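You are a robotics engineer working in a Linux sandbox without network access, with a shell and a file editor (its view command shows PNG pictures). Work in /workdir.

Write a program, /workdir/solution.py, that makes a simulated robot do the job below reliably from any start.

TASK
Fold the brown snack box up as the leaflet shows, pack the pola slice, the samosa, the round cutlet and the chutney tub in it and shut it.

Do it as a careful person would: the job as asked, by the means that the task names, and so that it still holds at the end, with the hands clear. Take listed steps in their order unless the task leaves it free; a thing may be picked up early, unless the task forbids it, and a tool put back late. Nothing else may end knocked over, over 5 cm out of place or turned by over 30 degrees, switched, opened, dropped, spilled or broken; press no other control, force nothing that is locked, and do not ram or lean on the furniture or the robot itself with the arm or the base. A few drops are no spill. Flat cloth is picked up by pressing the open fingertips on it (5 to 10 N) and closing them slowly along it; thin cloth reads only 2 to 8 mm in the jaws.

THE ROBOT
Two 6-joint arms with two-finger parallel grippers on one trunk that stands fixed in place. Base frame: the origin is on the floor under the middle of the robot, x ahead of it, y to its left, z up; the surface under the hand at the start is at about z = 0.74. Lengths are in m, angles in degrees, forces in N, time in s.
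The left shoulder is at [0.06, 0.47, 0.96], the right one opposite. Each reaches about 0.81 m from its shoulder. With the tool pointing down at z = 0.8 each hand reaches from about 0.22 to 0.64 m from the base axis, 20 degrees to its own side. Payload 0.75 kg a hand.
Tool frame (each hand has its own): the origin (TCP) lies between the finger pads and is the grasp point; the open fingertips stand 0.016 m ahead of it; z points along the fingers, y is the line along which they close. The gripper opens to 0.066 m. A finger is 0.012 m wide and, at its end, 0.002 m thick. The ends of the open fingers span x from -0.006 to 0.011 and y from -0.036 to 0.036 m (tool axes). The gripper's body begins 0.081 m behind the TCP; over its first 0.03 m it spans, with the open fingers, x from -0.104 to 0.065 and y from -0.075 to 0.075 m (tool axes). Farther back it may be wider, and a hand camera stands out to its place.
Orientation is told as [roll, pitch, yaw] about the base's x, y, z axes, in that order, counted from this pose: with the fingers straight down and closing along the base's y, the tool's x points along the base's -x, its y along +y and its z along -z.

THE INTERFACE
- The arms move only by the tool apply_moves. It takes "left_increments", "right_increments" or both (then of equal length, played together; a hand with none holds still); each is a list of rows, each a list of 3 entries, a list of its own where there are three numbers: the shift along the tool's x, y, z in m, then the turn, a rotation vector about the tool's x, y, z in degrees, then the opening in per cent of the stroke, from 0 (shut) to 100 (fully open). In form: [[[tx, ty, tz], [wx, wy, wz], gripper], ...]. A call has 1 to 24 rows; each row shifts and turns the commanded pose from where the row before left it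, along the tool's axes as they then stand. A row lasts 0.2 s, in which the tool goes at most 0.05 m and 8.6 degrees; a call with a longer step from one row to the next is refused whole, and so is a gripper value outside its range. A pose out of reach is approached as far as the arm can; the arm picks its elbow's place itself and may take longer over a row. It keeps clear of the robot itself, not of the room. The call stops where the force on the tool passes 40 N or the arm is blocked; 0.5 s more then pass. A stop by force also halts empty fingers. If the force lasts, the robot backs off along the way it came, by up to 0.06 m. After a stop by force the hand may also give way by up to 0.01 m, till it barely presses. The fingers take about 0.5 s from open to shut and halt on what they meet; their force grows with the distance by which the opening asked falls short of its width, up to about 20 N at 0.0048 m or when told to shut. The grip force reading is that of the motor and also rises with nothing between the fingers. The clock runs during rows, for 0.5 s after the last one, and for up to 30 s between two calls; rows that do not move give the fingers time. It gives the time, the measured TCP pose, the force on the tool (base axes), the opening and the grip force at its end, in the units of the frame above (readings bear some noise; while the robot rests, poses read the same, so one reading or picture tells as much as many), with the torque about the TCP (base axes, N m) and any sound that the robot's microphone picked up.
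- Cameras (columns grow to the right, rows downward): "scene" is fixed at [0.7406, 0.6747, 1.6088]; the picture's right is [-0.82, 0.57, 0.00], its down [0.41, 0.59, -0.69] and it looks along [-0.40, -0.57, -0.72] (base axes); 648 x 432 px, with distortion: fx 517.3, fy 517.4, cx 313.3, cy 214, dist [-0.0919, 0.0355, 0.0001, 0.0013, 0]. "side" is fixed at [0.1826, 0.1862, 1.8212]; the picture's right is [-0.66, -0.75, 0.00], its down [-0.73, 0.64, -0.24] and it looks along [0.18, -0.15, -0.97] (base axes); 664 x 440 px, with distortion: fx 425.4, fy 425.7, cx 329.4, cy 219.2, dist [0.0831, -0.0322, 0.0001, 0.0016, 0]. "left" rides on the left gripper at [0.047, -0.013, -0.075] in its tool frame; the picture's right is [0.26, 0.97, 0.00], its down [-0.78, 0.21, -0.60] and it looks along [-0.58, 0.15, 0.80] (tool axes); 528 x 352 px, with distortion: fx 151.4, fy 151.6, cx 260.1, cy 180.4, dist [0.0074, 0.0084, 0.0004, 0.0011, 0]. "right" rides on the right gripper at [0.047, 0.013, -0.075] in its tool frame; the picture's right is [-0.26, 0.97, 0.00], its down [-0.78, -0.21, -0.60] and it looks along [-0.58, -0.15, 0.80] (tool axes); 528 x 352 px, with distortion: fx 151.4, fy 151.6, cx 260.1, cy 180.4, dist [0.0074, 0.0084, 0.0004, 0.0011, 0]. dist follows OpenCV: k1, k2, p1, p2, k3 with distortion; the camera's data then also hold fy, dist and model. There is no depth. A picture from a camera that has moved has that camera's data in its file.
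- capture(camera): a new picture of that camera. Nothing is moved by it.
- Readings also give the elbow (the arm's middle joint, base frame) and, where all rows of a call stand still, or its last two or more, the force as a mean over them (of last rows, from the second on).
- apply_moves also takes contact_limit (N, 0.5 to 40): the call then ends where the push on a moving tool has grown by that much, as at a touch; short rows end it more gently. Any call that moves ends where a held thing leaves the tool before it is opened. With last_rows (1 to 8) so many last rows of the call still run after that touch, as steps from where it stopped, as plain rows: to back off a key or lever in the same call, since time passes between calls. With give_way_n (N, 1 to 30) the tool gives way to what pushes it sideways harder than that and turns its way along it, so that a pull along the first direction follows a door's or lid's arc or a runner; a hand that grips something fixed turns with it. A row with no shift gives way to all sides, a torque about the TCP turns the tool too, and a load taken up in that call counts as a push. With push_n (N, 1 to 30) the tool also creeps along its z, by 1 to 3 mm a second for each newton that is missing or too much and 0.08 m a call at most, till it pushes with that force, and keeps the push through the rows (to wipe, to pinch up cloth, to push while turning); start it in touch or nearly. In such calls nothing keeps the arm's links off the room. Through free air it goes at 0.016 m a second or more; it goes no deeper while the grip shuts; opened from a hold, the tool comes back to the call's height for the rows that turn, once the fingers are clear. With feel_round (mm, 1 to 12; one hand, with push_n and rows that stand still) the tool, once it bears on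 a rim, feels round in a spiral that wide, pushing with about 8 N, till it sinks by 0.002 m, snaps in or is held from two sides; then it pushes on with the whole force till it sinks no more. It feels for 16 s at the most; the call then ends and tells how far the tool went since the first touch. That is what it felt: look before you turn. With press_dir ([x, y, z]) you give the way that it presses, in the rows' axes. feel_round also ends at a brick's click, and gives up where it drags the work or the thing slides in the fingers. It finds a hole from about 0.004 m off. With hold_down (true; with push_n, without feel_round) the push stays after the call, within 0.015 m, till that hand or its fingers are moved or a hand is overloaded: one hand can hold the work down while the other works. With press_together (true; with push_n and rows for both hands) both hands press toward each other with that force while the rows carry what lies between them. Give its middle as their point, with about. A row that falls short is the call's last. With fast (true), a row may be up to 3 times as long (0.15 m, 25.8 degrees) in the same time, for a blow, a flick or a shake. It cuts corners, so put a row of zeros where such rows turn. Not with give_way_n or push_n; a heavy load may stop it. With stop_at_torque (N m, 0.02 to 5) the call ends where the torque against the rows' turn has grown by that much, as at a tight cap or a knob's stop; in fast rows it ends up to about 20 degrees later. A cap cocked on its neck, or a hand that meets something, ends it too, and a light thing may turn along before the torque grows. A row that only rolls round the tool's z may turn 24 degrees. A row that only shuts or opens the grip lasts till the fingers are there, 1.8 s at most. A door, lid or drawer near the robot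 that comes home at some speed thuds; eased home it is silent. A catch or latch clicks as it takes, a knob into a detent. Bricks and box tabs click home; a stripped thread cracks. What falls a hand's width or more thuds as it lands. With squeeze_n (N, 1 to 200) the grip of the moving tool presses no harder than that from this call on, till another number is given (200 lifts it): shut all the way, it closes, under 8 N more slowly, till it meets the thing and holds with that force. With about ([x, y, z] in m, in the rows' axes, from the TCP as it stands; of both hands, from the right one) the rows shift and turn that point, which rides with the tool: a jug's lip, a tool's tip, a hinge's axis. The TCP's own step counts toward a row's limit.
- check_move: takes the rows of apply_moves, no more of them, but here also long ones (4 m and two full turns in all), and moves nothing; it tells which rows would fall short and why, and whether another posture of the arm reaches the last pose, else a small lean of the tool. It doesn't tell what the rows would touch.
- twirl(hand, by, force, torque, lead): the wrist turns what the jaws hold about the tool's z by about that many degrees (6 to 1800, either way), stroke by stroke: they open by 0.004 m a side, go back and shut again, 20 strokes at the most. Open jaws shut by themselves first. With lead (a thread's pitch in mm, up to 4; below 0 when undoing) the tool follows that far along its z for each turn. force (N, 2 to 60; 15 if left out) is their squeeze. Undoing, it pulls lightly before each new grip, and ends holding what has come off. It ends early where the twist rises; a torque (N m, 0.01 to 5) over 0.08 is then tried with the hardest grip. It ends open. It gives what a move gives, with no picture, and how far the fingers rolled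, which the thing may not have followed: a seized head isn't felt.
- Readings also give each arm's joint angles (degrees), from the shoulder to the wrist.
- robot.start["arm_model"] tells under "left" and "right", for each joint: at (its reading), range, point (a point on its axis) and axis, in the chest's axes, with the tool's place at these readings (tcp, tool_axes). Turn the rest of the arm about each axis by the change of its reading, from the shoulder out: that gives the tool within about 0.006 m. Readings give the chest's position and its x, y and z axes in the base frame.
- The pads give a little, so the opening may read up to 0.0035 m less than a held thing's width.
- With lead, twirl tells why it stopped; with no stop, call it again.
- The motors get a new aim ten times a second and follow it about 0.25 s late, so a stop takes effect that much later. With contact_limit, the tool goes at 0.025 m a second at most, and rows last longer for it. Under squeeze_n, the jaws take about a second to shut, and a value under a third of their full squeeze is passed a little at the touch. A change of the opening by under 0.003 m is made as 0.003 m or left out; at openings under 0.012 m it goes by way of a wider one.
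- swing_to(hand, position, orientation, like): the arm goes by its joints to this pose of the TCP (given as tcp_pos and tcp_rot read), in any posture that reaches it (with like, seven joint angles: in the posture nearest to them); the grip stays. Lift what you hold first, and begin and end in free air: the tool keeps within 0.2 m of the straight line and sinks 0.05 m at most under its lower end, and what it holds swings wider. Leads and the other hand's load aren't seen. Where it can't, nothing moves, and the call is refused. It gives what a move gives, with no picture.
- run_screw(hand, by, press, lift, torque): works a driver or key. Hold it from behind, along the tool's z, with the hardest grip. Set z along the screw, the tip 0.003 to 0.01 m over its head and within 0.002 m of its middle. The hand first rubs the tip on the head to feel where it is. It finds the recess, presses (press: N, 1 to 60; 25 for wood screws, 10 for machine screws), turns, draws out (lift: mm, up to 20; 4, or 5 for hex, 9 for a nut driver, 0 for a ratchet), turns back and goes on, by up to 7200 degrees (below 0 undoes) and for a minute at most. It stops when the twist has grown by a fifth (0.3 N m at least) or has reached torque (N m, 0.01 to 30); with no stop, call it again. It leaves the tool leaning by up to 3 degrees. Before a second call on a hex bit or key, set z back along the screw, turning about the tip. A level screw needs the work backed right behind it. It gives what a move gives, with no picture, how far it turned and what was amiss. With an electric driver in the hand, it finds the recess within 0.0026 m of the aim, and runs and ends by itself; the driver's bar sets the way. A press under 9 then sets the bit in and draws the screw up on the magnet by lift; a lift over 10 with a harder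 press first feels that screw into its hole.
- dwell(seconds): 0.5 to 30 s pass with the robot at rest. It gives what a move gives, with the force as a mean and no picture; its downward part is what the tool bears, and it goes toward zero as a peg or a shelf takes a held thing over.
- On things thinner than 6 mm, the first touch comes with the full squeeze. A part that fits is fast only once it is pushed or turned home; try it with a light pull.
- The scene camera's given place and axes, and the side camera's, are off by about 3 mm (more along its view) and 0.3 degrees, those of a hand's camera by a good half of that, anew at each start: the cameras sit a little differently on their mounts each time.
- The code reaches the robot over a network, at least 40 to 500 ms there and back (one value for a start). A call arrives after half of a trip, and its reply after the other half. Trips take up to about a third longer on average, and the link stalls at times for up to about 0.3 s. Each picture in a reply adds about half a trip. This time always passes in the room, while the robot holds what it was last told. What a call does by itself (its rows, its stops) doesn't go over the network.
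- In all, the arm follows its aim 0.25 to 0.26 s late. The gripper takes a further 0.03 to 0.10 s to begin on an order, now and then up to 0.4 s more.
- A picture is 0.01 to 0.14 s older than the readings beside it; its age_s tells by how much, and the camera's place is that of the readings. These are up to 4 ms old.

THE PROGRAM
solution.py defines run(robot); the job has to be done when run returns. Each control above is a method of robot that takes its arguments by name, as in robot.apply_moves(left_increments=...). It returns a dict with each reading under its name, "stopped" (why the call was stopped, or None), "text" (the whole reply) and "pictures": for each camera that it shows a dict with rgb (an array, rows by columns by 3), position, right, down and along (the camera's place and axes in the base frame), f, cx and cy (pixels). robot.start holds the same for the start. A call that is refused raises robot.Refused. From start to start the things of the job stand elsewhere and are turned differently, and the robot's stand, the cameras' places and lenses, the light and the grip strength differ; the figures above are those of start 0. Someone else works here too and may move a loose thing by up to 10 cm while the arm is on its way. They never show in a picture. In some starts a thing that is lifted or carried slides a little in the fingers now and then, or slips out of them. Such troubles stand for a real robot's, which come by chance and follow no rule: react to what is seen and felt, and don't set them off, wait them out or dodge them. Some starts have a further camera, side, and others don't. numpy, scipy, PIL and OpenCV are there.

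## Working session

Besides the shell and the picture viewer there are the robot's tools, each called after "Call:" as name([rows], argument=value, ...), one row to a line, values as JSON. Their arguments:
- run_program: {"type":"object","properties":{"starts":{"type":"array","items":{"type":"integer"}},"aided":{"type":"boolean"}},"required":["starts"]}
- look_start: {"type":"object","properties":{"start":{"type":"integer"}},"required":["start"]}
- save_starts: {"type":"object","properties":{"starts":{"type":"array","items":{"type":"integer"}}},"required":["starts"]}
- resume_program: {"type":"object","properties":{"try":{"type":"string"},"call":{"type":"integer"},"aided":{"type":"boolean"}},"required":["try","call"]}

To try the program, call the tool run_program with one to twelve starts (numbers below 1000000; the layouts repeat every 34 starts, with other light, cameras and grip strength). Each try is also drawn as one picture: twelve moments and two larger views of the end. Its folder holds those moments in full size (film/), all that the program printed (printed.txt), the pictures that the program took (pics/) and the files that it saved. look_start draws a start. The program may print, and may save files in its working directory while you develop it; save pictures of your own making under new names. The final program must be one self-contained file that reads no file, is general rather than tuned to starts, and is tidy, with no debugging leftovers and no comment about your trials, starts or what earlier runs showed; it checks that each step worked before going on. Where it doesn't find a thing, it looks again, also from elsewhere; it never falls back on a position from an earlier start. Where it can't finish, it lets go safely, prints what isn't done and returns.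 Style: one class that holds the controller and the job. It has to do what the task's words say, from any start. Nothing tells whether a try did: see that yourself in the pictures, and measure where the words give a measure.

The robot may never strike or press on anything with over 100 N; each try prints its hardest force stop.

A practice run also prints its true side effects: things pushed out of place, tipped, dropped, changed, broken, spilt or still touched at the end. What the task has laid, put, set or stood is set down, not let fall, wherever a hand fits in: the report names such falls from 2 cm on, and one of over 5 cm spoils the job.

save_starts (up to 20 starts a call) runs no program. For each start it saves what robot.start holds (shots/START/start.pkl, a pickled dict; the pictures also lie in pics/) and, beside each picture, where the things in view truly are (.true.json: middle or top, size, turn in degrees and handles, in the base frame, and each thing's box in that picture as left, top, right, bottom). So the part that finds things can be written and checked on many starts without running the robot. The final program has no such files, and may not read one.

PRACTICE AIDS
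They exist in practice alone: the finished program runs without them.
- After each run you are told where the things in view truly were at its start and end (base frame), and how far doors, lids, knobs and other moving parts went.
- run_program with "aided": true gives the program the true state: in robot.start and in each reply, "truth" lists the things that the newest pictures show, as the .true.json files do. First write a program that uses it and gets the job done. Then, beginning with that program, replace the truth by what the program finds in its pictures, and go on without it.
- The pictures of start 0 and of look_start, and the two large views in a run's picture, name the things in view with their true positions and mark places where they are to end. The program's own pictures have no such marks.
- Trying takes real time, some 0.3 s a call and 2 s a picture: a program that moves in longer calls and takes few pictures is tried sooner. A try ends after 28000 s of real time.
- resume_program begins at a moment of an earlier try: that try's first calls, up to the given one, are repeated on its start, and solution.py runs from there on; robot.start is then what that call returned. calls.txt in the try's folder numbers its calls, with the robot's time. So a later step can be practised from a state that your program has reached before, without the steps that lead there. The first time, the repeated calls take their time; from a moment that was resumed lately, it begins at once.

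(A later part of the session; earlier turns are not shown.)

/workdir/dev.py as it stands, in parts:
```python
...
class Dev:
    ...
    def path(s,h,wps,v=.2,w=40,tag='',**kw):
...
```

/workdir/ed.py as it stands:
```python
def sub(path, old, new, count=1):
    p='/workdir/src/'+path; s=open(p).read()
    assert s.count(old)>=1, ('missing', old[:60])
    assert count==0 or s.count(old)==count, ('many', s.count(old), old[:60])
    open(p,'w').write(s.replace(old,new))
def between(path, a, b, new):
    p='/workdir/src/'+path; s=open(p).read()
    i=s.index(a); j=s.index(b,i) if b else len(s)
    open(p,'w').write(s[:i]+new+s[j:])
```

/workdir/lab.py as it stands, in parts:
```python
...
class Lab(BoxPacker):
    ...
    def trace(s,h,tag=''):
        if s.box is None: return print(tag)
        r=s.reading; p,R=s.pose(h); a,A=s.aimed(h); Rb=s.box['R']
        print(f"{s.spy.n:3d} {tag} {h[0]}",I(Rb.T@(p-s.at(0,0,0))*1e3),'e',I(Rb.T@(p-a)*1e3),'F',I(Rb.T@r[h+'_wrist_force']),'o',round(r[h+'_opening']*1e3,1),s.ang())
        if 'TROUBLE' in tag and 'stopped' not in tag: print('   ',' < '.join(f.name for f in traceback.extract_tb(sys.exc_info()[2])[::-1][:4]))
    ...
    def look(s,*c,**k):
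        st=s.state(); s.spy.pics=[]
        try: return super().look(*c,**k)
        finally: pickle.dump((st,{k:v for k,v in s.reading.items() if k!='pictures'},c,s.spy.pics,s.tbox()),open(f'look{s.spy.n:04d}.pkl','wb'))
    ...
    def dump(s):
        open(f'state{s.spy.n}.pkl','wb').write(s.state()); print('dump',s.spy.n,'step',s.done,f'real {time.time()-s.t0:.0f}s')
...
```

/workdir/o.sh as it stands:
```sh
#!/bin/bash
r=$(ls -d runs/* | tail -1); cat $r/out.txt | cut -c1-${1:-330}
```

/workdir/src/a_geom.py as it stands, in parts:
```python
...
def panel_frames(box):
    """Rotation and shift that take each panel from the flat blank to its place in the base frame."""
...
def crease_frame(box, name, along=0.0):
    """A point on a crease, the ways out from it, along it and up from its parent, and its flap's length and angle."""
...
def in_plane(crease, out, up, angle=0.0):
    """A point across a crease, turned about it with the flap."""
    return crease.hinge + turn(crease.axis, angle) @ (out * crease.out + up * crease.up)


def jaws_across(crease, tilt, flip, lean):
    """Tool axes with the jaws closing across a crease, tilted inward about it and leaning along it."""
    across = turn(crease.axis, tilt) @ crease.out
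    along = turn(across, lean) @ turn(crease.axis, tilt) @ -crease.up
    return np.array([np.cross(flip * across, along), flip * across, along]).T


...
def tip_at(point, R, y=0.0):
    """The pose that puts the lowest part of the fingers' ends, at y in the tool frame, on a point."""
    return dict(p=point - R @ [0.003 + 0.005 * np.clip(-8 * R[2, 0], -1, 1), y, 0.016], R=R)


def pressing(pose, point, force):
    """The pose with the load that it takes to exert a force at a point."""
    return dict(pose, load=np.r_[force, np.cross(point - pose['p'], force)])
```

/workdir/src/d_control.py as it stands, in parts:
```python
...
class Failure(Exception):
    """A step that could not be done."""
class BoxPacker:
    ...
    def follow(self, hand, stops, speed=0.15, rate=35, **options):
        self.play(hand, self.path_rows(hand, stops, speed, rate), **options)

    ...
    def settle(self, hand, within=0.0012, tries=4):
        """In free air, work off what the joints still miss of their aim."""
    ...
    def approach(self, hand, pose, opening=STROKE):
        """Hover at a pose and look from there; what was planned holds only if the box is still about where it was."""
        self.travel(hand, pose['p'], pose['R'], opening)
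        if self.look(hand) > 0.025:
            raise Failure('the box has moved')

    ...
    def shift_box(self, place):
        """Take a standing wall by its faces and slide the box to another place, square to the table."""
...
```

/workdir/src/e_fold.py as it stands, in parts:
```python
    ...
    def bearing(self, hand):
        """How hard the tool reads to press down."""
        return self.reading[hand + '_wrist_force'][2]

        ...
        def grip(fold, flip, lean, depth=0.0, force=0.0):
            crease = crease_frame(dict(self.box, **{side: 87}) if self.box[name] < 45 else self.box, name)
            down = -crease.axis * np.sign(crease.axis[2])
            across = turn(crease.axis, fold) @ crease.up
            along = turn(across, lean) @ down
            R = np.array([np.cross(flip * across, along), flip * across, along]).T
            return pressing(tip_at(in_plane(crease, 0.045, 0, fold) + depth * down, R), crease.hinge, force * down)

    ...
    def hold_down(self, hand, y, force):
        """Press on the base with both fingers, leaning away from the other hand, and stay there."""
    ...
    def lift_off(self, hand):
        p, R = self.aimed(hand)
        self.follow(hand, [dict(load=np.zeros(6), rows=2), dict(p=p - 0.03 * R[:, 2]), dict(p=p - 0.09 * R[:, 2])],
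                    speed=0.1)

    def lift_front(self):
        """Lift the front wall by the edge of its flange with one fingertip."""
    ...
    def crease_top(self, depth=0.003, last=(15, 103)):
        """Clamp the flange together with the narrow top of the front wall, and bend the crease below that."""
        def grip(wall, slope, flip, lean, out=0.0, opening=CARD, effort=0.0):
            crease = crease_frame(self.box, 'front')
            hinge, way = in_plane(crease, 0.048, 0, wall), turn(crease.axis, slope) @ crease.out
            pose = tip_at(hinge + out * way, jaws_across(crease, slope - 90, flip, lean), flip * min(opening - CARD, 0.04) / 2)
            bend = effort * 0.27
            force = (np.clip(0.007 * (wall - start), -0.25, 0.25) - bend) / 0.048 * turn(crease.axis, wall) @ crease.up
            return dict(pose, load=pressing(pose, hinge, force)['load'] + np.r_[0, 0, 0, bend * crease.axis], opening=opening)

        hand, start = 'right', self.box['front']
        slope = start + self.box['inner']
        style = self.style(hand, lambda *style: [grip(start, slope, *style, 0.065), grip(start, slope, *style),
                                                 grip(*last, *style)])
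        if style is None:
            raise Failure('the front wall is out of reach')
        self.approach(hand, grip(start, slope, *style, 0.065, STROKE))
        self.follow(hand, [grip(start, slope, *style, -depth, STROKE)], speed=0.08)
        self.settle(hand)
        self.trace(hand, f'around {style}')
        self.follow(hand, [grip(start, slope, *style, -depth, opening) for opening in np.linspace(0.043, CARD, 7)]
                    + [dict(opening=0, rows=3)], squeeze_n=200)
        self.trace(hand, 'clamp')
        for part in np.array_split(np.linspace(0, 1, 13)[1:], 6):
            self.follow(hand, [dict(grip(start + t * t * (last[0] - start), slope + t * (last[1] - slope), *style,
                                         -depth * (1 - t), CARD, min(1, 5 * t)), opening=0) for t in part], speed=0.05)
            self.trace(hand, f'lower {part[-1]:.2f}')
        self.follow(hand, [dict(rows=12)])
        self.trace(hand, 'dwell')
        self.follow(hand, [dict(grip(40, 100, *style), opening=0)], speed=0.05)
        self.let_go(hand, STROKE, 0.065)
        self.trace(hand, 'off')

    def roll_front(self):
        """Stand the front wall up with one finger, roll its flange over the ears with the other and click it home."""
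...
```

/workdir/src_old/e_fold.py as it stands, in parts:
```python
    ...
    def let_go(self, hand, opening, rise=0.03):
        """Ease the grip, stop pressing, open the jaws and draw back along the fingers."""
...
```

Call:
resume_program(try="runs/079_start17", call=237, aided=true)

```text
start 17: the program crashed; ended at 505 s after 35 calls; force stops 1, the hardest at 40 N; side effects: snack box is still touched; snack board is still touched; picture: runs/087_start17/film.png
truly, at the start (base frame, m): brown snack box middle [0.393, 0.122, 0.741], turned 32.0 degrees; pola slice middle [0.539, -0.193, 0.761], turned -101.0 degrees; brown snack box inside top [0.392, 0.124, 0.743], turned 32.0 degrees; samosa middle [0.458, -0.177, 0.759], turned -101.0 degrees; round cutlet middle [0.375, -0.16, 0.759], turned 79.0 degrees; chutney tub middle [0.294, -0.144, 0.761], turned -101.0 degrees; small white board middle [0.416, -0.169, 0.745], turned -101.0 degrees; brown snack box left front ear middle [0.358, -0.05, 0.741], turned to -0.0 degrees (shut 90.0, open 0.0); brown snack box left side middle [0.291, 0.058, 0.741], turned to 0.0 degrees (shut 90.0, open 0.0); brown snack box back wall middle [0.327, 0.229, 0.741], turned to -0.0 degrees (shut 90.0, open 0.0); brown snack box left back ear middle [0.225, 0.165, 0.741], turned to 0.0 degrees (shut 90.0, open 0.0); brown snack box inner wall middle [0.488, -0.031, 0.741], turned to 0.0 degrees (shut 90.0, open 0.0); brown snack box wall top middle [0.474, -0.008, 0.741], turned to -0.0 degrees (shut 90.0, open 0.0); brown snack box front wall middle [0.46, 0.015, 0.741], turned to -0.0 degrees (shut 90.0, open 0.0); brown snack box right side middle [0.496, 0.186, 0.741], turned to 0.0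 degrees (shut 90.0, open 0.0); brown snack box right back ear middle [0.429, 0.292, 0.741], turned to 0.0 degrees (shut 90.0, open 0.0)
truly, at the end (base frame, m): brown snack box middle [0.373, 0.11, 0.741], turned 0.0 degrees; pola slice middle [0.542, -0.19, 0.761], turned -102.0 degrees; brown snack box inside top [0.373, 0.111, 0.743], turned 0.0 degrees; samosa middle [0.461, -0.173, 0.759], turned -102.0 degrees; round cutlet middle [0.378, -0.156, 0.759], turned 78.0 degrees; chutney tub middle [0.297, -0.138, 0.761], turned -102.0 degrees; brown snack box inner wall middle [0.373, -0.07, 0.749], turned to 14.9 degrees (shut 90.0, open 0.0); brown snack box wall top middle [0.373, -0.044, 0.742], turned to -0.1 degrees (shut 90.0, open 0.0); brown snack box front wall middle [0.373, -0.016, 0.742], turned to 1.1 degrees (shut 90.0, open 0.0); brown snack box back wall middle [0.372, 0.235, 0.742], turned to 0.1 degrees (shut 90.0, open 0.0); brown snack box left back ear middle [0.299, 0.207, 0.769], turned to 90.8 degrees (shut 90.0, open 0.0); brown snack box right back ear middle [0.446, 0.208, 0.77], turned to 90.6 degrees (shut 90.0, open 0.0); brown snack box right front ear middle [0.445, 0.01, 0.77], turned to 87.7 degrees (shut 90.0, open 0.0); small white board middle [0.419, -0.164, 0.745], turned -102.0 degrees; brown snack box left side middle [0.273, 0.109, 0.765], turned to 82.1 degrees (shut 90.0, open 0.0); brown snack box right side middle [0.473, 0.11, 0.765], turned to 80.5 degrees (shut 90.0, open 0.0)
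truly, parts that move: brown snack box left front ear turns from 90 (shut) to 0 (open) degrees: -0 at the start, -0 to 87.8 on the way, 87.6 at the end; brown snack box left side turns from 90 (shut) to 0 (open) degrees: 0 at the start, 0 to 89.2 on the way, 82.1 at the end; brown snack box back wall turns from 90 (shut) to 0 (open) degrees: -0 at the start, -0.4 to 0.1 on the way, 0.1 at the end; brown snack box left back ear turns from 90 (shut) to 0 (open) degrees: 0 at the start, 0 to 91 on the way, 90.8 at the end; brown snack box inner wall turns from 90 (shut) to 0 (open) degrees: 0 at the start, 0 to 39.8 on the way, 14.9 at the end; brown snack box wall top turns from 90 (shut) to 0 (open) degrees: -0 at the start, -0.7 to 4.5 on the way, -0.1 at the end; brown snack box front wall turns from 90 (shut) to 0 (open) degrees: -0 at the start, -0.2 to 1.1 on the way, 1.1 at the end; brown snack box right side turns from 90 (shut) to 0 (open) degrees: 0 at the start, 0 to 80.6 on the way, 80.5 at the end
Traceback (most recent call last):
  File "solution.py", line 6, in run
    s.lift_front(); s.dump(); s.crease_top()
    ~~~~~~~~~~~~^^
  File "ALL", line 1357, in lift_front
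  File "ALL", line 843, in follow
  File "ALL", line 815, in play
lab.Failure: the right arm was stopped
```

```bash
cd /workdir; ./o.sh 150 | tail -n +12 | head -60; tail -3 runs/087*/printed.txt
```

```text
262 FIT 91 0.61 d -1,0 0.6 
264 hold l -1,45,16 e -1,-2,-2 F -4,0,25 o 40.3 ns=82 T=373,110,0
dump 264 step 4 real 36s
266 FIT 83 0.71 d -1,-1 0.3 
271 under (-1, 0) 9 r 5,-182,36 e 2,3,7 F -5,-7,38 o 65.0 front=1
   !! 272 apply_moves stopped in row 2 (right hand): the force on the tool passed its limit at 40 N (the reading []
  File "ALL", line 843, in follow
  File "ALL", line 815, in play
lab.Failure: the right arm was stopped
```

```bash
cd /workdir; cat > solution.py <<'EOF'
import sys; sys.path.insert(0,'/workdir')
from lab import *
def run(robot):
    s=Lab(robot,'081_start17',266)
    s.lift_front(); s.lift_off('left'); s.shift_box(np.array([.37,.10,.7415])); s.hold_down('left',.04,25); s.dump()
    s.crease_top()
EOF
```

```text
(no output)
```

Call:
resume_program(try="runs/081_start17", call=266, aided=true)

```text
start 17: the program ran to its end; ended at 576 s after 42 calls; force stops 0; side effects: snack box is still touched; picture: runs/088_start17/film.png
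truly, at the start (base frame, m): brown snack box middle [0.393, 0.122, 0.741], turned 32.0 degrees; pola slice middle [0.539, -0.193, 0.761], turned -101.0 degrees; brown snack box inside top [0.392, 0.124, 0.743], turned 32.0 degrees; samosa middle [0.458, -0.177, 0.759], turned -101.0 degrees; round cutlet middle [0.375, -0.16, 0.759], turned 79.0 degrees; chutney tub middle [0.294, -0.144, 0.761], turned -101.0 degrees; small white board middle [0.416, -0.169, 0.745], turned -101.0 degrees; brown snack box left front ear middle [0.358, -0.05, 0.741], turned to -0.0 degrees (shut 90.0, open 0.0); brown snack box left side middle [0.291, 0.058, 0.741], turned to 0.0 degrees (shut 90.0, open 0.0); brown snack box back wall middle [0.327, 0.229, 0.741], turned to -0.0 degrees (shut 90.0, open 0.0); brown snack box left back ear middle [0.225, 0.165, 0.741], turned to 0.0 degrees (shut 90.0, open 0.0); brown snack box inner wall middle [0.488, -0.031, 0.741], turned to 0.0 degrees (shut 90.0, open 0.0); brown snack box wall top middle [0.474, -0.008, 0.741], turned to -0.0 degrees (shut 90.0, open 0.0); brown snack box front wall middle [0.46, 0.015, 0.741], turned to -0.0 degrees (shut 90.0, open 0.0); brown snack box right side middle [0.496, 0.186, 0.741], turned to 0.0 degrees (shut 90.0, open 0.0); brown snack box right back ear middle [0.429, 0.292, 0.741], turned to 0.0 degrees (shut 90.0, open 0.0)
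truly, at the end (base frame, m): brown snack box middle [0.373, 0.095, 0.741], turned 0.0 degrees; pola slice middle [0.539, -0.193, 0.761], turned -101.0 degrees; brown snack box inside top [0.373, 0.097, 0.743], turned 0.0 degrees; samosa middle [0.458, -0.177, 0.759], turned -101.0 degrees; round cutlet middle [0.375, -0.16, 0.759], turned 79.0 degrees; chutney tub middle [0.294, -0.144, 0.761], turned -101.0 degrees; brown snack box inner wall middle [0.373, -0.048, 0.798], turned to 13.1 degrees (shut 90.0, open 0.0); brown snack box back wall middle [0.373, 0.221, 0.741], turned to 0.2 degrees (shut 90.0, open 0.0); brown snack box wall top middle [0.373, -0.048, 0.771], turned to 45.3 degrees (shut 90.0, open 0.0); brown snack box left back ear middle [0.3, 0.193, 0.769], turned to 90.7 degrees (shut 90.0, open 0.0); brown snack box right back ear middle [0.447, 0.193, 0.77], turned to 90.6 degrees (shut 90.0, open 0.0); brown snack box front wall middle [0.373, -0.027, 0.755], turned to 32.9 degrees (shut 90.0, open 0.0); brown snack box right front ear middle [0.445, -0.004, 0.77], turned to 87.9 degrees (shut 90.0, open 0.0); brown snack box right side middle [0.474, 0.095, 0.765], turned to 80.3 degrees (shut 90.0, open 0.0); brown snack box left side middle [0.273, 0.095, 0.765], turned to 82.1 degrees (shut 90.0, open 0.0); brown snack box left front ear middle [0.302, -0.004, 0.769], turned to 87.8 degrees (shut 90.0, open 0.0)
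truly, parts that move: brown snack box left front ear turns from 90 (shut) to 0 (open) degrees: -0 at the start, -0 to 89.2 on the way, 87.8 at the end; brown snack box left side turns from 90 (shut) to 0 (open) degrees: 0 at the start, 0 to 89 on the way, 82.1 at the end; brown snack box back wall turns from 90 (shut) to 0 (open) degrees: -0 at the start, -0 to 0.2 on the way, 0.2 at the end; brown snack box left back ear turns from 90 (shut) to 0 (open) degrees: 0 at the start, 0 to 90.8 on the way, 90.7 at the end; brown snack box inner wall turns from 90 (shut) to 0 (open) degrees: 0 at the start, 0 to 26.5 on the way, 13.1 at the end; brown snack box wall top turns from 90 (shut) to 0 (open) degrees: -0 at the start, -0.7 to 82.6 on the way, 45.3 at the end; brown snack box front wall turns from 90 (shut) to 0 (open) degrees: -0 at the start, -0 to 87.7 on the way, 32.9 at the end; brown snack box right side turns from 90 (shut) to 0 (open) degrees: 0 at the start, 0 to 80.5 on the way, 80.3 at the end
```

```bash
cd /workdir; ./o.sh 150 | head -60; tail -3 runs/088*/printed.txt
```

```text
268 FIT 96 0.76 d -1,-1 -0.0 
273 under (-1, 0) 9 r 5,-186,29 e 2,-1,0 F 3,3,-2 o 65.9 
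275 lifted r 3,-67,102 e 0,-2,-1 F -4,-9,2 o 65.9 front=88 top=7 inner=26 nfe=89 ffe=89
276 off r 3,-140,135 e 0,-1,-2 F 0,0,-3 o 65.9 front=46 top=1 inner=17 nfe=88 ffe=88
279 FIT 263 0.72 d -2,-1 0.1 front=50/46
284 FIT 71 0.64 d -2,1 0.3 
285 grip near side 0 (-1, 0) l -98,-2,39 e -1,1,0 F -1,1,3 o 2.2 ns=89 T=372,140,0
288 FIT 81 0.65 d -1,1 0.5 
291 FIT 88 0.67 d -1,0 0.3 
293 hold l 1,48,16 e 1,2,-1 F -1,-1,20 o 40.2 ns=82 T=373,95,0
dump 293 step 4 real 36s
295 FIT 73 0.72 d -1,0 0.2 
298 around (-1, 0) r 3,-121,58 e 0,1,0 F 4,4,-2 o 65.9 
299 clamp r 1,-136,50 e -2,4,1 F 4,6,0 o 2.5 front=54 top=6 inner=9
300 lower 0.17 r 1,-135,51 e -2,4,2 F -3,1,4 o 2.9 top=12 inner=11
301 lower 0.33 r 1,-137,49 e -2,2,0 F -4,2,5 o 3.8 front=48 top=23
302 lower 0.50 r 1,-138,47 e -2,2,0 F -3,2,5 o 4.3 front=42 top=37 inner=12
303 lower 0.67 r 1,-142,42 e -2,0,-2 F -4,2,5 o 4.8 front=33 top=54
304 lower 0.83 r 1,-147,32 e -2,-4,-5 F -4,-1,4 o 2.4 front=18 top=71 inner=13
305 lower 1.00 r 1,-147,25 e -2,-3,-5 F -4,-2,7 o 2.7 front=9 top=82 inner=18
306 dwell r 1,-147,25 e -2,-3,-5 F -4,-2,7 o 2.7 
308 off r 1,-124,111 e -2,0,-1 F 0,-1,-2 o 65.9 front=33 top=45 inner=13
```

```bash
cd /workdir; cat > /tmp/e.py <<'EOF'
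from ed import *
sub('e_fold.py',"""        self.follow(hand, [grip(start, slope, *style, -depth, STROKE)], speed=0.08)
""","""        self.unsure['front'] = [dict(front=wall, top=top, inner=15) for wall in range(15, 61, 3) for top in range(0, 61, 6)]
        self.follow(hand, [grip(start, slope, *style, -depth, STROKE)], speed=0.08)
""")
sub('e_fold.py',"""        self.let_go(hand, STROKE, 0.065)
        self.trace(hand, 'off')
""","""        self.let_go(hand, STROKE, 0.065)
        self.trace(hand, 'off')
        self.look(hand)
""")
EOF
python3 /tmp/e.py && cat > solution.py <<'EOF'
import sys; sys.path.insert(0,'/workdir')
from lab import *
def run(robot):
    s=Lab(robot,'088_start17',293)
    s.crease_top(0.007); s.dump(); s.roll_front(); s.dump()
EOF
```

```text
(no output)
```

Call:
resume_program(try="runs/088_start17", call=293, aided=true)

```text
start 17: the program ran to its end; ended at 618 s after 46 calls; force stops 0; side effects: snack box is still touched; picture: runs/089_start17/film.png
truly, at the start (base frame, m): brown snack box middle [0.393, 0.122, 0.741], turned 32.0 degrees; pola slice middle [0.539, -0.193, 0.761], turned -101.0 degrees; brown snack box inside top [0.392, 0.124, 0.743], turned 32.0 degrees; samosa middle [0.458, -0.177, 0.759], turned -101.0 degrees; round cutlet middle [0.375, -0.16, 0.759], turned 79.0 degrees; chutney tub middle [0.294, -0.144, 0.761], turned -101.0 degrees; small white board middle [0.416, -0.169, 0.745], turned -101.0 degrees; brown snack box left front ear middle [0.358, -0.05, 0.741], turned to -0.0 degrees (shut 90.0, open 0.0); brown snack box left side middle [0.291, 0.058, 0.741], turned to 0.0 degrees (shut 90.0, open 0.0); brown snack box back wall middle [0.327, 0.229, 0.741],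 turned to -0.0 degrees (shut 90.0, open 0.0); brown snack box left back ear middle [0.225, 0.165, 0.741], turned to 0.0 degrees (shut 90.0, open 0.0); brown snack box inner wall middle [0.488, -0.031, 0.741], turned to 0.0 degrees (shut 90.0, open 0.0); brown snack box wall top middle [0.474, -0.008, 0.741], turned to -0.0 degrees (shut 90.0, open 0.0); brown snack box front wall middle [0.46, 0.015, 0.741], turned to -0.0 degrees (shut 90.0, open 0.0); brown snack box right side middle [0.496, 0.186, 0.741], turned to 0.0 degrees (shut 90.0, open 0.0); brown snack box right back ear middle [0.429, 0.292, 0.741], turned to 0.0 degrees (shut 90.0, open 0.0)
truly, at the end (base frame, m): brown snack box middle [0.374, 0.097, 0.741], turned 0.0 degrees; pola slice middle [0.539, -0.193, 0.761], turned -101.0 degrees; brown snack box inside top [0.374, 0.099, 0.743], turned 0.0 degrees; samosa middle [0.458, -0.177, 0.759], turned -101.0 degrees; round cutlet middle [0.375, -0.16, 0.759], turned 79.0 degrees; chutney tub middle [0.294, -0.144, 0.761], turned -101.0 degrees; brown snack box inner wall middle [0.375, -0.02, 0.805], turned to 31.6 degrees (shut 90.0, open 0.0); brown snack box wall top middle [0.375, -0.034, 0.783], turned to 43.8 degrees (shut 90.0, open 0.0); brown snack box back wall middle [0.373, 0.223, 0.741], turned to 0.1 degrees (shut 90.0, open 0.0); brown snack box right back ear middle [0.447, 0.195, 0.769], turned to 90.5 degrees (shut 90.0, open 0.0); brown snack box left back ear middle [0.3, 0.194, 0.769], turned to 90.7 degrees (shut 90.0, open 0.0); brown snack box front wall middle [0.375, -0.02, 0.76], turned to 51.5 degrees (shut 90.0, open 0.0); brown snack box right front ear middle [0.446, -0.002, 0.77], turned to 87.7 degrees (shut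 90.0, open 0.0); brown snack box left front ear middle [0.304, -0.003, 0.769], turned to 87.9 degrees (shut 90.0, open 0.0); brown snack box right side middle [0.474, 0.098, 0.765], turned to 80.7 degrees (shut 90.0, open 0.0); brown snack box left side middle [0.274, 0.096, 0.765], turned to 82.1 degrees (shut 90.0, open 0.0)
truly, parts that move: brown snack box left front ear turns from 90 (shut) to 0 (open) degrees: -0 at the start, -0 to 99.2 on the way, 87.9 at the end; brown snack box left side turns from 90 (shut) to 0 (open) degrees: 0 at the start, 0 to 89 on the way, 82.1 at the end; brown snack box back wall turns from 90 (shut) to 0 (open) degrees: -0 at the start, -0 to 0.2 on the way, 0.1 at the end; brown snack box left back ear turns from 90 (shut) to 0 (open) degrees: 0 at the start, 0 to 90.8 on the way, 90.7 at the end; brown snack box inner wall turns from 90 (shut) to 0 (open) degrees: 0 at the start, 0 to 63.7 on the way, 31.6 at the end; brown snack box wall top turns from 90 (shut) to 0 (open) degrees: -0 at the start, -0.7 to 79.8 on the way, 43.8 at the end; brown snack box front wall turns from 90 (shut) to 0 (open) degrees: -0 at the start, -0 to 91.6 on the way, 51.5 at the end; brown snack box right side turns from 90 (shut) to 0 (open) degrees: 0 at the start, 0 to 85 on the way, 80.7 at the end
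```

```bash
cd /workdir; ./o.sh 150 | head -60; tail -3 runs/089*/printed.txt
```

```text
295 FIT 79 0.76 d -1,-1 0.4 
300 around (-1, 0) r 3,-120,55 e 0,0,0 F 3,4,-2 o 65.9 
301 clamp r 3,-135,49 e 0,3,3 F 3,7,0 o 2.8 front=53 top=5 inner=11
302 lower 0.17 r 2,-134,49 e -1,3,3 F -2,4,4 o 3.5 top=10
303 lower 0.33 r 2,-135,48 e -1,3,2 F -2,5,3 o 4.9 front=50 top=14
304 lower 0.50 r 2,-137,46 e -1,3,2 F -3,4,5 o 5.5 front=44 top=33
305 lower 0.67 r 2,-141,41 e -1,1,0 F -2,3,4 o 5.7 front=34 top=54 inner=12
306 lower 0.83 r 2,-147,33 e -1,-3,-4 F -2,1,4 o 2.5 front=18 top=70 inner=13
307 lower 1.00 r 2,-147,26 e -1,-2,-3 F -3,-1,6 o 2.7 front=10 top=79 inner=19
308 dwell r 2,-146,26 e -1,-2,-3 F -2,-2,5 o 2.7 
310 off r 3,-126,112 e 0,-1,-1 F 0,0,-2 o 65.9 front=34 top=44 inner=13
313 FIT 273 0.77 d -2,-1 0.0 front=32/34 top=47/44
dump 313 step 4 real 29s
316 FIT 80 0.76 d -2,-1 0.6 
321 roll 66 r 6,-85,55 e 3,-3,4 F -4,-11,2 o 65.9 front=72
322 roll 66 r 2,-74,56 e -1,-1,-5 F 6,3,-3 o 65.9 front=88 top=43 nfe=92 ffe=93
323 roll 66 r 0,-90,74 e -3,1,-4 F 3,-1,-4 o 65.9 front=91 nfe=98 ffe=97
324 roll 44 r 3,-94,72 e 0,1,2 F -2,-6,1 o 44.2 ns=81 fs=80 nfe=99 T=373,96,0
325 roll 43 r 3,-90,71 e 0,2,4 F -2,-7,3 o 44.1 inner=23
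326 roll 41 r 3,-87,69 e 0,1,4 F -3,-9,6 o 41.0 inner=35 fs=81
327 roll 39 r 3,-82,67 e 0,2,5 F -3,-9,7 o 38.6 top=49 inner=41 ns=82 fs=82 ffe=98
328 roll 37 r 3,-81,65 e 0,3,9 F -5,-11,11 o 38.2 top=48 inner=48 nfe=98
329 roll 34 r 3,-81,64 e 0,4,15 F 0,-1,19 o 37.0 top=49 ns=83
330 roll 29 r 3,-83,65 e 0,5,21 F 0,-3,16 o 32.3 top=51 fs=84
331 roll 23 r 4,-86,65 e 1,5,26 F -6,-10,15 o 26.9 inner=50 ffe=97
332 roll 16 r 4,-89,64 e 1,6,29 F -1,-7,19 o 21.4 top=50 inner=56 nfe=97 T=374,96,0
333 roll 9 r 4,-91,64 e 1,8,31 F -2,-6,19 o 16.8 top=48 inner=64 ns=85 nfe=96 ffe=96 T=374,97,0
334 shut r 4,-91,65 e 1,8,31 F -7,-11,16 o 16.9 top=56 inner=54 fs=85
336 off r 4,-101,109 e 1,-3,0 F 0,-1,-2 o 65.9 front=52 top=44 inner=32 ns=82 fs=81 nfe=88 ffe=88
339 FIT 281 0.77 d -2,-1 0.5 front=56/52 top=19/44! inner=59/32!
dump 339 step 4 real 63s
```

```bash
cd /workdir; cat > /tmp/e.py <<'EOF'
from ed import *
between('e_fold.py','    def roll_front(self):',None,'''    def roll_front(self):
        """Push the front wall up and its flange over the ears with one finger, pinch both and click them home."""
        def rolled(wall, total, flip, lean, force=0.0, off=0.0):
            """The inner fingertip on the flange, folded this far from the wall, and the outer one behind the wall."""
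            crease = crease_frame(self.box, 'front')
            top = np.interp(total, [55, 115, 180], [42, 72, 79])
            R, t = panel_frames(dict(self.box, front=wall, top=top, inner=total - top))['inner']
            inner = t + R @ [0, -0.188, -CARD / 2 - off]
            height = min(0.03, (inner - crease.hinge)[2])
            span = in_plane(crease, height, -CARD / 2 - np.interp(total, [95, 125], [0.009, 0]), wall) - inner
            tilt, opening = np.degrees(np.arctan2(span[2], span @ crease.out)), np.linalg.norm(span)
            if wall < 86:
                tilt, opening = -27, 0.05
            pose = tip_at(inner, jaws_across(crease, tilt, flip, lean), -flip * opening / 2)
            lever = np.interp(total, [125, 150], [0.03, 0.045])
            prop = max(0, 0.28 - np.cross(inner - crease.hinge, force * R[:, 2]) @ crease.axis) / lever * (total > 112)
            load = (pressing(pose, inner, force * R[:, 2])['load']
                    + pressing(pose, in_plane(crease, 0, lever), -prop * crease.out)['load'])
            return dict(pose, load=load, opening=opening - 0.0002 * force * (total > 112), rows=2)

        def way(*style):
            wall, bent = self.box['front'], self.box['top'] + self.box['inner']
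            first, level = rolled(wall, bent, *style, 0, 0.012), max(bent + 12, 92)
            return ([dict(first, p=first['p'] + 0.045 * Z), first]
                    + [rolled(wall + t * (88 - wall), bent + t * (level - bent), *style, 7 * t) for t in np.linspace(0, 1, 7)]
                    + [rolled(89, total, *style, 9) for total in np.linspace(level, 178, 10)[1:]])

        hand = 'right'
        style = self.style(hand, way)
        if style is None:
            raise Failure('the front wall is out of reach')
        self.approach(hand, way(*style)[0], 0.05)
        stops, clicks = way(*style), self.clicks
        self.unsure['front'] = [dict(front=wall, top=44, inner=inner) for wall in range(20, 90, 4)
                                for inner in range(12, 81, 8)] + [LOCKED]
        self.follow(hand, stops[1:2], speed=0.08)
        self.settle(hand)
        for stop in stops[2:]:
            self.follow(hand, [stop], speed=0.05)
            self.trace(hand, f'roll {stop["opening"] * 1000:.0f}')
        self.follow(hand, [dict(opening=0, rows=6)], squeeze_n=14)
        self.trace(hand, 'shut')
        for force in (12, 20, 27, 33, 39):
            if self.clicks > clicks or self.bearing(hand) > 30 or self.reading[hand + '_opening'] > 0.014:
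                break
            self.follow(hand, [dict(load=np.r_[-force * Z, 0, 0, 0], rows=4)])
            self.trace(hand, f'drag {force}')
        self.follow(hand, [dict(load=np.zeros(6), rows=2)])
        self.let_go(hand, 0.03 if self.clicks > clicks else STROKE, 0.075)
        self.trace(hand, 'off')
        if self.clicks > clicks:
            self.box.update(LOCKED)
        self.look(hand)
''')
EOF
python3 /tmp/e.py && cat > solution.py <<'EOF'
import sys; sys.path.insert(0,'/workdir')
from lab import *
def run(robot):
    s=Lab(robot,'089_start17',313)
    s.roll_front(); s.dump()
EOF
```

```text
(no output)
```

Call:
resume_program(try="runs/089_start17", call=313, aided=true)

```text
start 17: the program crashed; ended at 600 s after 18 calls; force stops 0; side effects: snack box is still touched; snack box front is still touched; snack box inner is still touched; picture: runs/090_start17/film.png
truly, at the start (base frame, m): brown snack box middle [0.393, 0.122, 0.741], turned 32.0 degrees; pola slice middle [0.539, -0.193, 0.761], turned -101.0 degrees; brown snack box inside top [0.392, 0.124, 0.743], turned 32.0 degrees; samosa middle [0.458, -0.177, 0.759], turned -101.0 degrees; round cutlet middle [0.375, -0.16, 0.759], turned 79.0 degrees; chutney tub middle [0.294, -0.144, 0.761], turned -101.0 degrees; small white board middle [0.416, -0.169, 0.745], turned -101.0 degrees; brown snack box left front ear middle [0.358, -0.05, 0.741], turned to -0.0 degrees (shut 90.0, open 0.0); brown snack box left side middle [0.291, 0.058, 0.741], turned to 0.0 degrees (shut 90.0, open 0.0); brown snack box back wall middle [0.327, 0.229, 0.741], turned to -0.0 degrees (shut 90.0, open 0.0); brown snack box left back ear middle [0.225, 0.165, 0.741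], turned to 0.0 degrees (shut 90.0, open 0.0); brown snack box inner wall middle [0.488, -0.031, 0.741], turned to 0.0 degrees (shut 90.0, open 0.0); brown snack box wall top middle [0.474, -0.008, 0.741], turned to -0.0 degrees (shut 90.0, open 0.0); brown snack box front wall middle [0.46, 0.015, 0.741], turned to -0.0 degrees (shut 90.0, open 0.0); brown snack box right side middle [0.496, 0.186, 0.741], turned to 0.0 degrees (shut 90.0, open 0.0); brown snack box right back ear middle [0.429, 0.292, 0.741], turned to 0.0 degrees (shut 90.0, open 0.0)
truly, at the end (base frame, m): brown snack box middle [0.373, 0.095, 0.741], turned 0.0 degrees; pola slice middle [0.539, -0.193, 0.761], turned -101.0 degrees; brown snack box inside top [0.373, 0.097, 0.743], turned 0.0 degrees; samosa middle [0.458, -0.177, 0.759], turned -101.0 degrees; round cutlet middle [0.375, -0.16, 0.759], turned 79.0 degrees; chutney tub middle [0.294, -0.144, 0.761], turned -101.0 degrees; brown snack box wall top middle [0.373, -0.004, 0.791], turned to 72.1 degrees (shut 90.0, open 0.0); brown snack box inner wall middle [0.373, 0.015, 0.774], turned to 66.4 degrees (shut 90.0, open 0.0); brown snack box front wall middle [0.373, -0.007, 0.766], turned to 89.2 degrees (shut 90.0, open 0.0); brown snack box left front ear middle [0.305, -0.002, 0.767], turned to 91.4 degrees (shut 90.0, open 0.0); brown snack box back wall middle [0.373, 0.221, 0.742], turned to 0.1 degrees (shut 90.0, open 0.0); brown snack box right back ear middle [0.444, 0.193, 0.767], turned to 90.5 degrees (shut 90.0, open 0.0); brown snack box left back ear middle [0.302, 0.193, 0.767], turned to 90.7 degrees (shut 90.0, open 0.0); brown snack box right side middle [0.471, 0.095, 0.766], turned to 87.5 degrees (shut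 90.0, open 0.0); brown snack box left side middle [0.275, 0.095, 0.766], turned to 87.5 degrees (shut 90.0, open 0.0); small white board middle [0.416, -0.169, 0.745], turned -101.0 degrees
truly, parts that move: brown snack box left front ear turns from 90 (shut) to 0 (open) degrees: -0 at the start, -0 to 107.2 on the way, 91.4 at the end; brown snack box left side turns from 90 (shut) to 0 (open) degrees: 0 at the start, 0 to 89.7 on the way, 87.5 at the end; brown snack box back wall turns from 90 (shut) to 0 (open) degrees: -0 at the start, -0 to 0.2 on the way, 0.1 at the end; brown snack box left back ear turns from 90 (shut) to 0 (open) degrees: 0 at the start, 0 to 90.7 on the way, 90.7 at the end; brown snack box inner wall turns from 90 (shut) to 0 (open) degrees: 0 at the start, 0 to 67.1 on the way, 66.4 at the end; brown snack box wall top turns from 90 (shut) to 0 (open) degrees: -0 at the start, -0 to 79.8 on the way, 72.1 at the end; brown snack box front wall turns from 90 (shut) to 0 (open) degrees: -0 at the start, -0 to 91.2 on the way, 89.2 at the end; brown snack box right side turns from 90 (shut) to 0 (open) degrees: 0 at the start, 0 to 92.1 on the way, 87.5 at the end
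Traceback (most recent call last):
  File "solution.py", line 5, in run
    s.roll_front(); s.dump()
    ~~~~~~~~~~~~^^
  File "ALL", line 1437, in roll_front
  File "ALL", line 843, in follow
  File "ALL", line 815, in play
lab.Failure: the right arm was stopped
```

```bash
cd /workdir; ./o.sh 150 | head -60; tail -3 runs/090*/printed.txt
```

```text
316 FIT 81 0.82 d 0,1 -0.2 
319 roll 50 r 4,-176,67 e 1,-1,0 F -4,-3,1 o 50.0 inner=15
320 roll 50 r 2,-161,74 e -1,-1,0 F -3,-5,2 o 49.8 front=46 top=46 inner=16
321 roll 50 r 2,-146,75 e -1,0,-1 F -3,-4,2 o 49.8 front=55 top=50 inner=17
322 roll 50 r 1,-131,75 e -2,0,-1 F -3,-6,2 o 49.8 front=63 top=54 inner=19
323 roll 50 r 1,-119,69 e -2,-1,-3 F -3,-5,2 o 49.8 front=70 top=62 inner=22
324 roll 50 r 0,-108,62 e -3,-3,-4 F -3,-5,5 o 50.1 front=79 top=66 inner=23 nfe=92 ffe=97
325 roll 53 r 1,-98,54 e -2,-2,-3 F -3,-3,6 o 53.3 front=90 inner=28 ns=86 fs=86 nfe=106 ffe=112
326 roll 49 r 1,-94,55 e -2,-1,0 F -5,-5,14 o 48.6 front=91 inner=30 ns=87 fs=88 nfe=107 ffe=114
327 roll 43 r 0,-93,53 e -3,-2,0 F -5,-5,13 o 44.0 top=73 inner=32 ns=90 fs=92 nfe=104 ffe=111
328 roll 36 r 0,-90,54 e -3,-1,4 F -8,-13,16 o 37.0 front=89 top=72 inner=38 nfe=100 ffe=108
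329 roll 31 r 0,-87,54 e -3,0,6 F -7,-13,15 o 34.6 front=91 top=61 inner=56 ns=86 nfe=95 ffe=107
330 roll 28 r 1,-89,53 e -2,0,9 F -9,-14,16 o 30.8 top=55 inner=67 ffe=104
   !! 331 apply_moves stopped in row 2 (right hand): the held thing left the tool; the commanded pose is now the []
  File "ALL", line 843, in follow
  File "ALL", line 815, in play
lab.Failure: the right arm was stopped
```

```bash
cd /workdir; ls; wc -l src/*.py; cat lab.py; cat solution.py
```

```text
D.pkl
__pycache__
dev.py
ed.py
ex.py
exp1.py
geo.py
lab.py
lab_old.py
lp.sh
mont.py
o.sh
ob.sh
off.py
oo.sh
pics
runs
shots
solution.py
src
src_old
start0
t1.py
t10.py
t11.py
t12.py
t13.py
t14.py
t15.py
t16.py
t17.py
t2.py
t3.py
t4.py
t5.py
t6.py
t7.py
t8.py
t9.py
tab.py
v
vis.py
   236 src/a_geom.py
   376 src/b_vision.py
   113 src/c_arm.py
   431 src/d_control.py
   295 src/e_fold.py
   134 src/f_lid.py
   157 src/g_pack.py
    98 src/h_job.py
  1840 total
import os,sys,pickle,glob,time,traceback
exec(compile(''.join(open(f).read() for f in sorted(glob.glob('/workdir/src/[a-y]_*.py'))),'ALL','exec'))
np.set_printoptions(precision=4,suppress=True,linewidth=220)
TN={'front':'front wall','top':'wall top','inner':'inner wall','back':'back wall','lid':'lid','tuck':'lid flap','near side':'left side','far side':'right side','near front ear':'left front ear','far front ear':'right front ear','near back ear':'left back ear','far back ear':'right back ear','near wing':'left lid wing','far wing':'right lid wing'}
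def I(v): return ','.join(str(int(round(x))) for x in v)
def short(k): return ''.join(w[0] for w in k.split()) if ' ' in k else k
def draw(view,box,scale=1):
    im=cv2.resize(view['rgb'].clip(0,255).astype('u1')[...,::-1],None,fx=scale,fy=scale,interpolation=cv2.INTER_CUBIC)
    r=visible_rims(view,panel_frames(box))
    if len(r['index']):
        off,cl=find_edges(view,r,3)
        for p,b,o,c in zip(r['pixel'],r['bare'],off,cl):
            col=((0,255,0) if b else (255,255,0)) if c>.3 and abs(o)<1.6 else (0,0,255)
            cv2.circle(im,tuple(np.round(((p+.5)*scale-.5)*16).astype(int)),int(14*scale**.5),col,-1,cv2.LINE_AA,4)
    cs,_=cv2.findContours(cv2.resize(view['hidden'],None,fx=scale,fy=scale).astype('u1'),0,2); cv2.drawContours(im,cs,-1,(255,0,255),1)
    return im
class Spy:
    def __init__(s,robot):
        s.r=robot; s.start=robot.start; s.Refused=robot.Refused; s.T={}; s.n=0; s.up(robot.start); s.pics=[]
    def up(s,r):
        for t in r.get('truth') or []: s.T[t['name'].replace('brown snack box','').strip()]=t
    def __getattr__(s,k):
        def f(**kw):
            r=getattr(s.r,k)(**kw); s.up(r); s.n+=1
            if k=='capture': s.pics.append((kw['camera'],r['pictures'][kw['camera']]))
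            if r.get('stopped') or 'out of reach' in r['text']: print('   !!',s.n,k,str(r.get('stopped'))[:90],[l[20:260] for l in r['text'].split('\n') if 'reach' in l])
            snd=[l for l in r['text'].split('\n') if 'heard' in l]
            if snd: print('   ~~',s.n,snd)
            return r
        return f
class Lab(BoxPacker):
    def __init__(s,robot,run=None,n=0):
        sys.stdout=open('out.txt','w',buffering=1); s.spy=s.robot=Spy(robot); s.k=0; s.done=0; s.last={}; s.t0=time.time()
        if run: s.load(run,n)
        else: super().__init__(s.spy)
    def tbox(s,box=None):
        T=s.spy.T; b=dict(box or s.box or flat_box(0,0,0))
        if '' in T: b['p']=np.array(T['']['centre'][:2]+[.7415]); b['R']=turn(Z,T['']['yaw'])
        for k,n in TN.items():
            if n in T: b[k]=T[n]['now']
        return b
    def ang(s):
        T=s.spy.T
        if '' not in T: return ''
        b=T['']; now={short(k):T[n]['now'] for k,n in TN.items() if n in T}; now['T']=np.array(b['centre'][:2]+[b['yaw']/1e3])*1e3; now['tilt']=b['tilt']
        ch=[k for k in now if np.max(abs(now[k]-s.last.get(k,0)))>.9]; s.last.update({k:now[k] for k in ch})
        return ' '.join(f"{k}={I(np.atleast_1d(now[k]))}" for k in ch)
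    def trace(s,h,tag=''):
        if s.box is None: return print(tag)
        r=s.reading; p,R=s.pose(h); a,A=s.aimed(h); Rb=s.box['R']
        print(f"{s.spy.n:3d} {tag} {h[0]}",I(Rb.T@(p-s.at(0,0,0))*1e3),'e',I(Rb.T@(p-a)*1e3),'F',I(Rb.T@r[h+'_wrist_force']),'o',round(r[h+'_opening']*1e3,1),s.ang())
        if 'TROUBLE' in tag and 'stopped' not in tag: print('   ',' < '.join(f.name for f in traceback.extract_tb(sys.exc_info()[2])[::-1][:4]))
    show=trace
    def check(s,fit):
        if fit.share<.6: print(f'   weak {fit.found:.0f} {fit.share:.2f} views {len(fit.views)}'); [cv2.imwrite(f'weak{s.spy.n:04d}_{i}.jpg',draw(v,fit.box,1.5)) for i,v in enumerate(fit.views)]
    def accept(s,fit):
        old=s.box or fit.box; super().accept(fit); b=s.box; t=s.tbox()
        if s.room is None or not hasattr(s,'bias'): s.bias=b['p']-t['p']
        bad=(np.linalg.norm((b['p']-t['p']-s.bias)[:2])>.0045 or any(abs(b[k]-t[k])>6 for k in s.unsure) or fit.share<.55) and '' in s.spy.T
        print(f"{s.spy.n:3d} {'BADFIT' if bad else 'FIT'} {fit.found:.0f} {fit.share:.2f} d",I((b['p']-t['p']-s.bias)[:2]*1e3),round(yaw_of(b['R'])-yaw_of(t['R']),1),' '.join(f"{short(k)}={b[k]:.0f}/{t[k]:.0f}"+'!'*int(abs(b[k]-t[k])>5) for k in CREASES if k in s.unsure or (abs(b[k]-t[k])>9 and '' in s.spy.T) or abs(b[k]-old[k])>4))
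        for i,v in enumerate(fit.views): cv2.imwrite(f'fit{s.spy.n:04d}_{i}.jpg',draw(v,b,1.5))
    def look(s,*c,**k):
        st=s.state(); s.spy.pics=[]
        try: return super().look(*c,**k)
        finally: pickle.dump((st,{k:v for k,v in s.reading.items() if k!='pictures'},c,s.spy.pics,s.tbox()),open(f'look{s.spy.n:04d}.pkl','wb'))
    def state(s):
        d={k:v for k,v in s.__dict__.items() if k not in('robot','spy','reading','room','t0')}
        if s.room is not None: d['room_']=[c.cell_contents for c in s.room.__closure__]
        return pickle.dumps(dict(d,TT=s.spy.T))
    def setstate(s,b):
        s.__dict__.update(pickle.loads(b)); s.room=None
        if hasattr(s,'room_'):
            low,room,step=s.room_; s.room=lambda points: sample(room,(points[...,:2]-low)/step)
    def dump(s):
        open(f'state{s.spy.n}.pkl','wb').write(s.state()); print('dump',s.spy.n,'step',s.done,f'real {time.time()-s.t0:.0f}s')
    def load(s,run,n):
        s.setstate(open(glob.glob(f'/workdir/runs/{run}*/state{n}.pkl')[0],'rb').read()); s.spy.T=s.TT; s.spy.up(s.spy.start); c=s.clicks; s.note(s.spy.start); s.clicks=c; s.spy.n=n
    def go(s,upto=99,tries=3):
        steps=s.steps()
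        while s.done<min(upto,len(steps)):
            print('==',steps[s.done][0])
            if s.attempt(steps[s.done][1],tries): print('GAVE UP'); break
            s.done+=1; s.dump()
        if s.done==len(steps): s.withdraw(); print('DONE')
import sys; sys.path.insert(0,'/workdir')
from lab import *
def run(robot):
    s=Lab(robot,'089_start17',313)
    s.roll_front(); s.dump()
```

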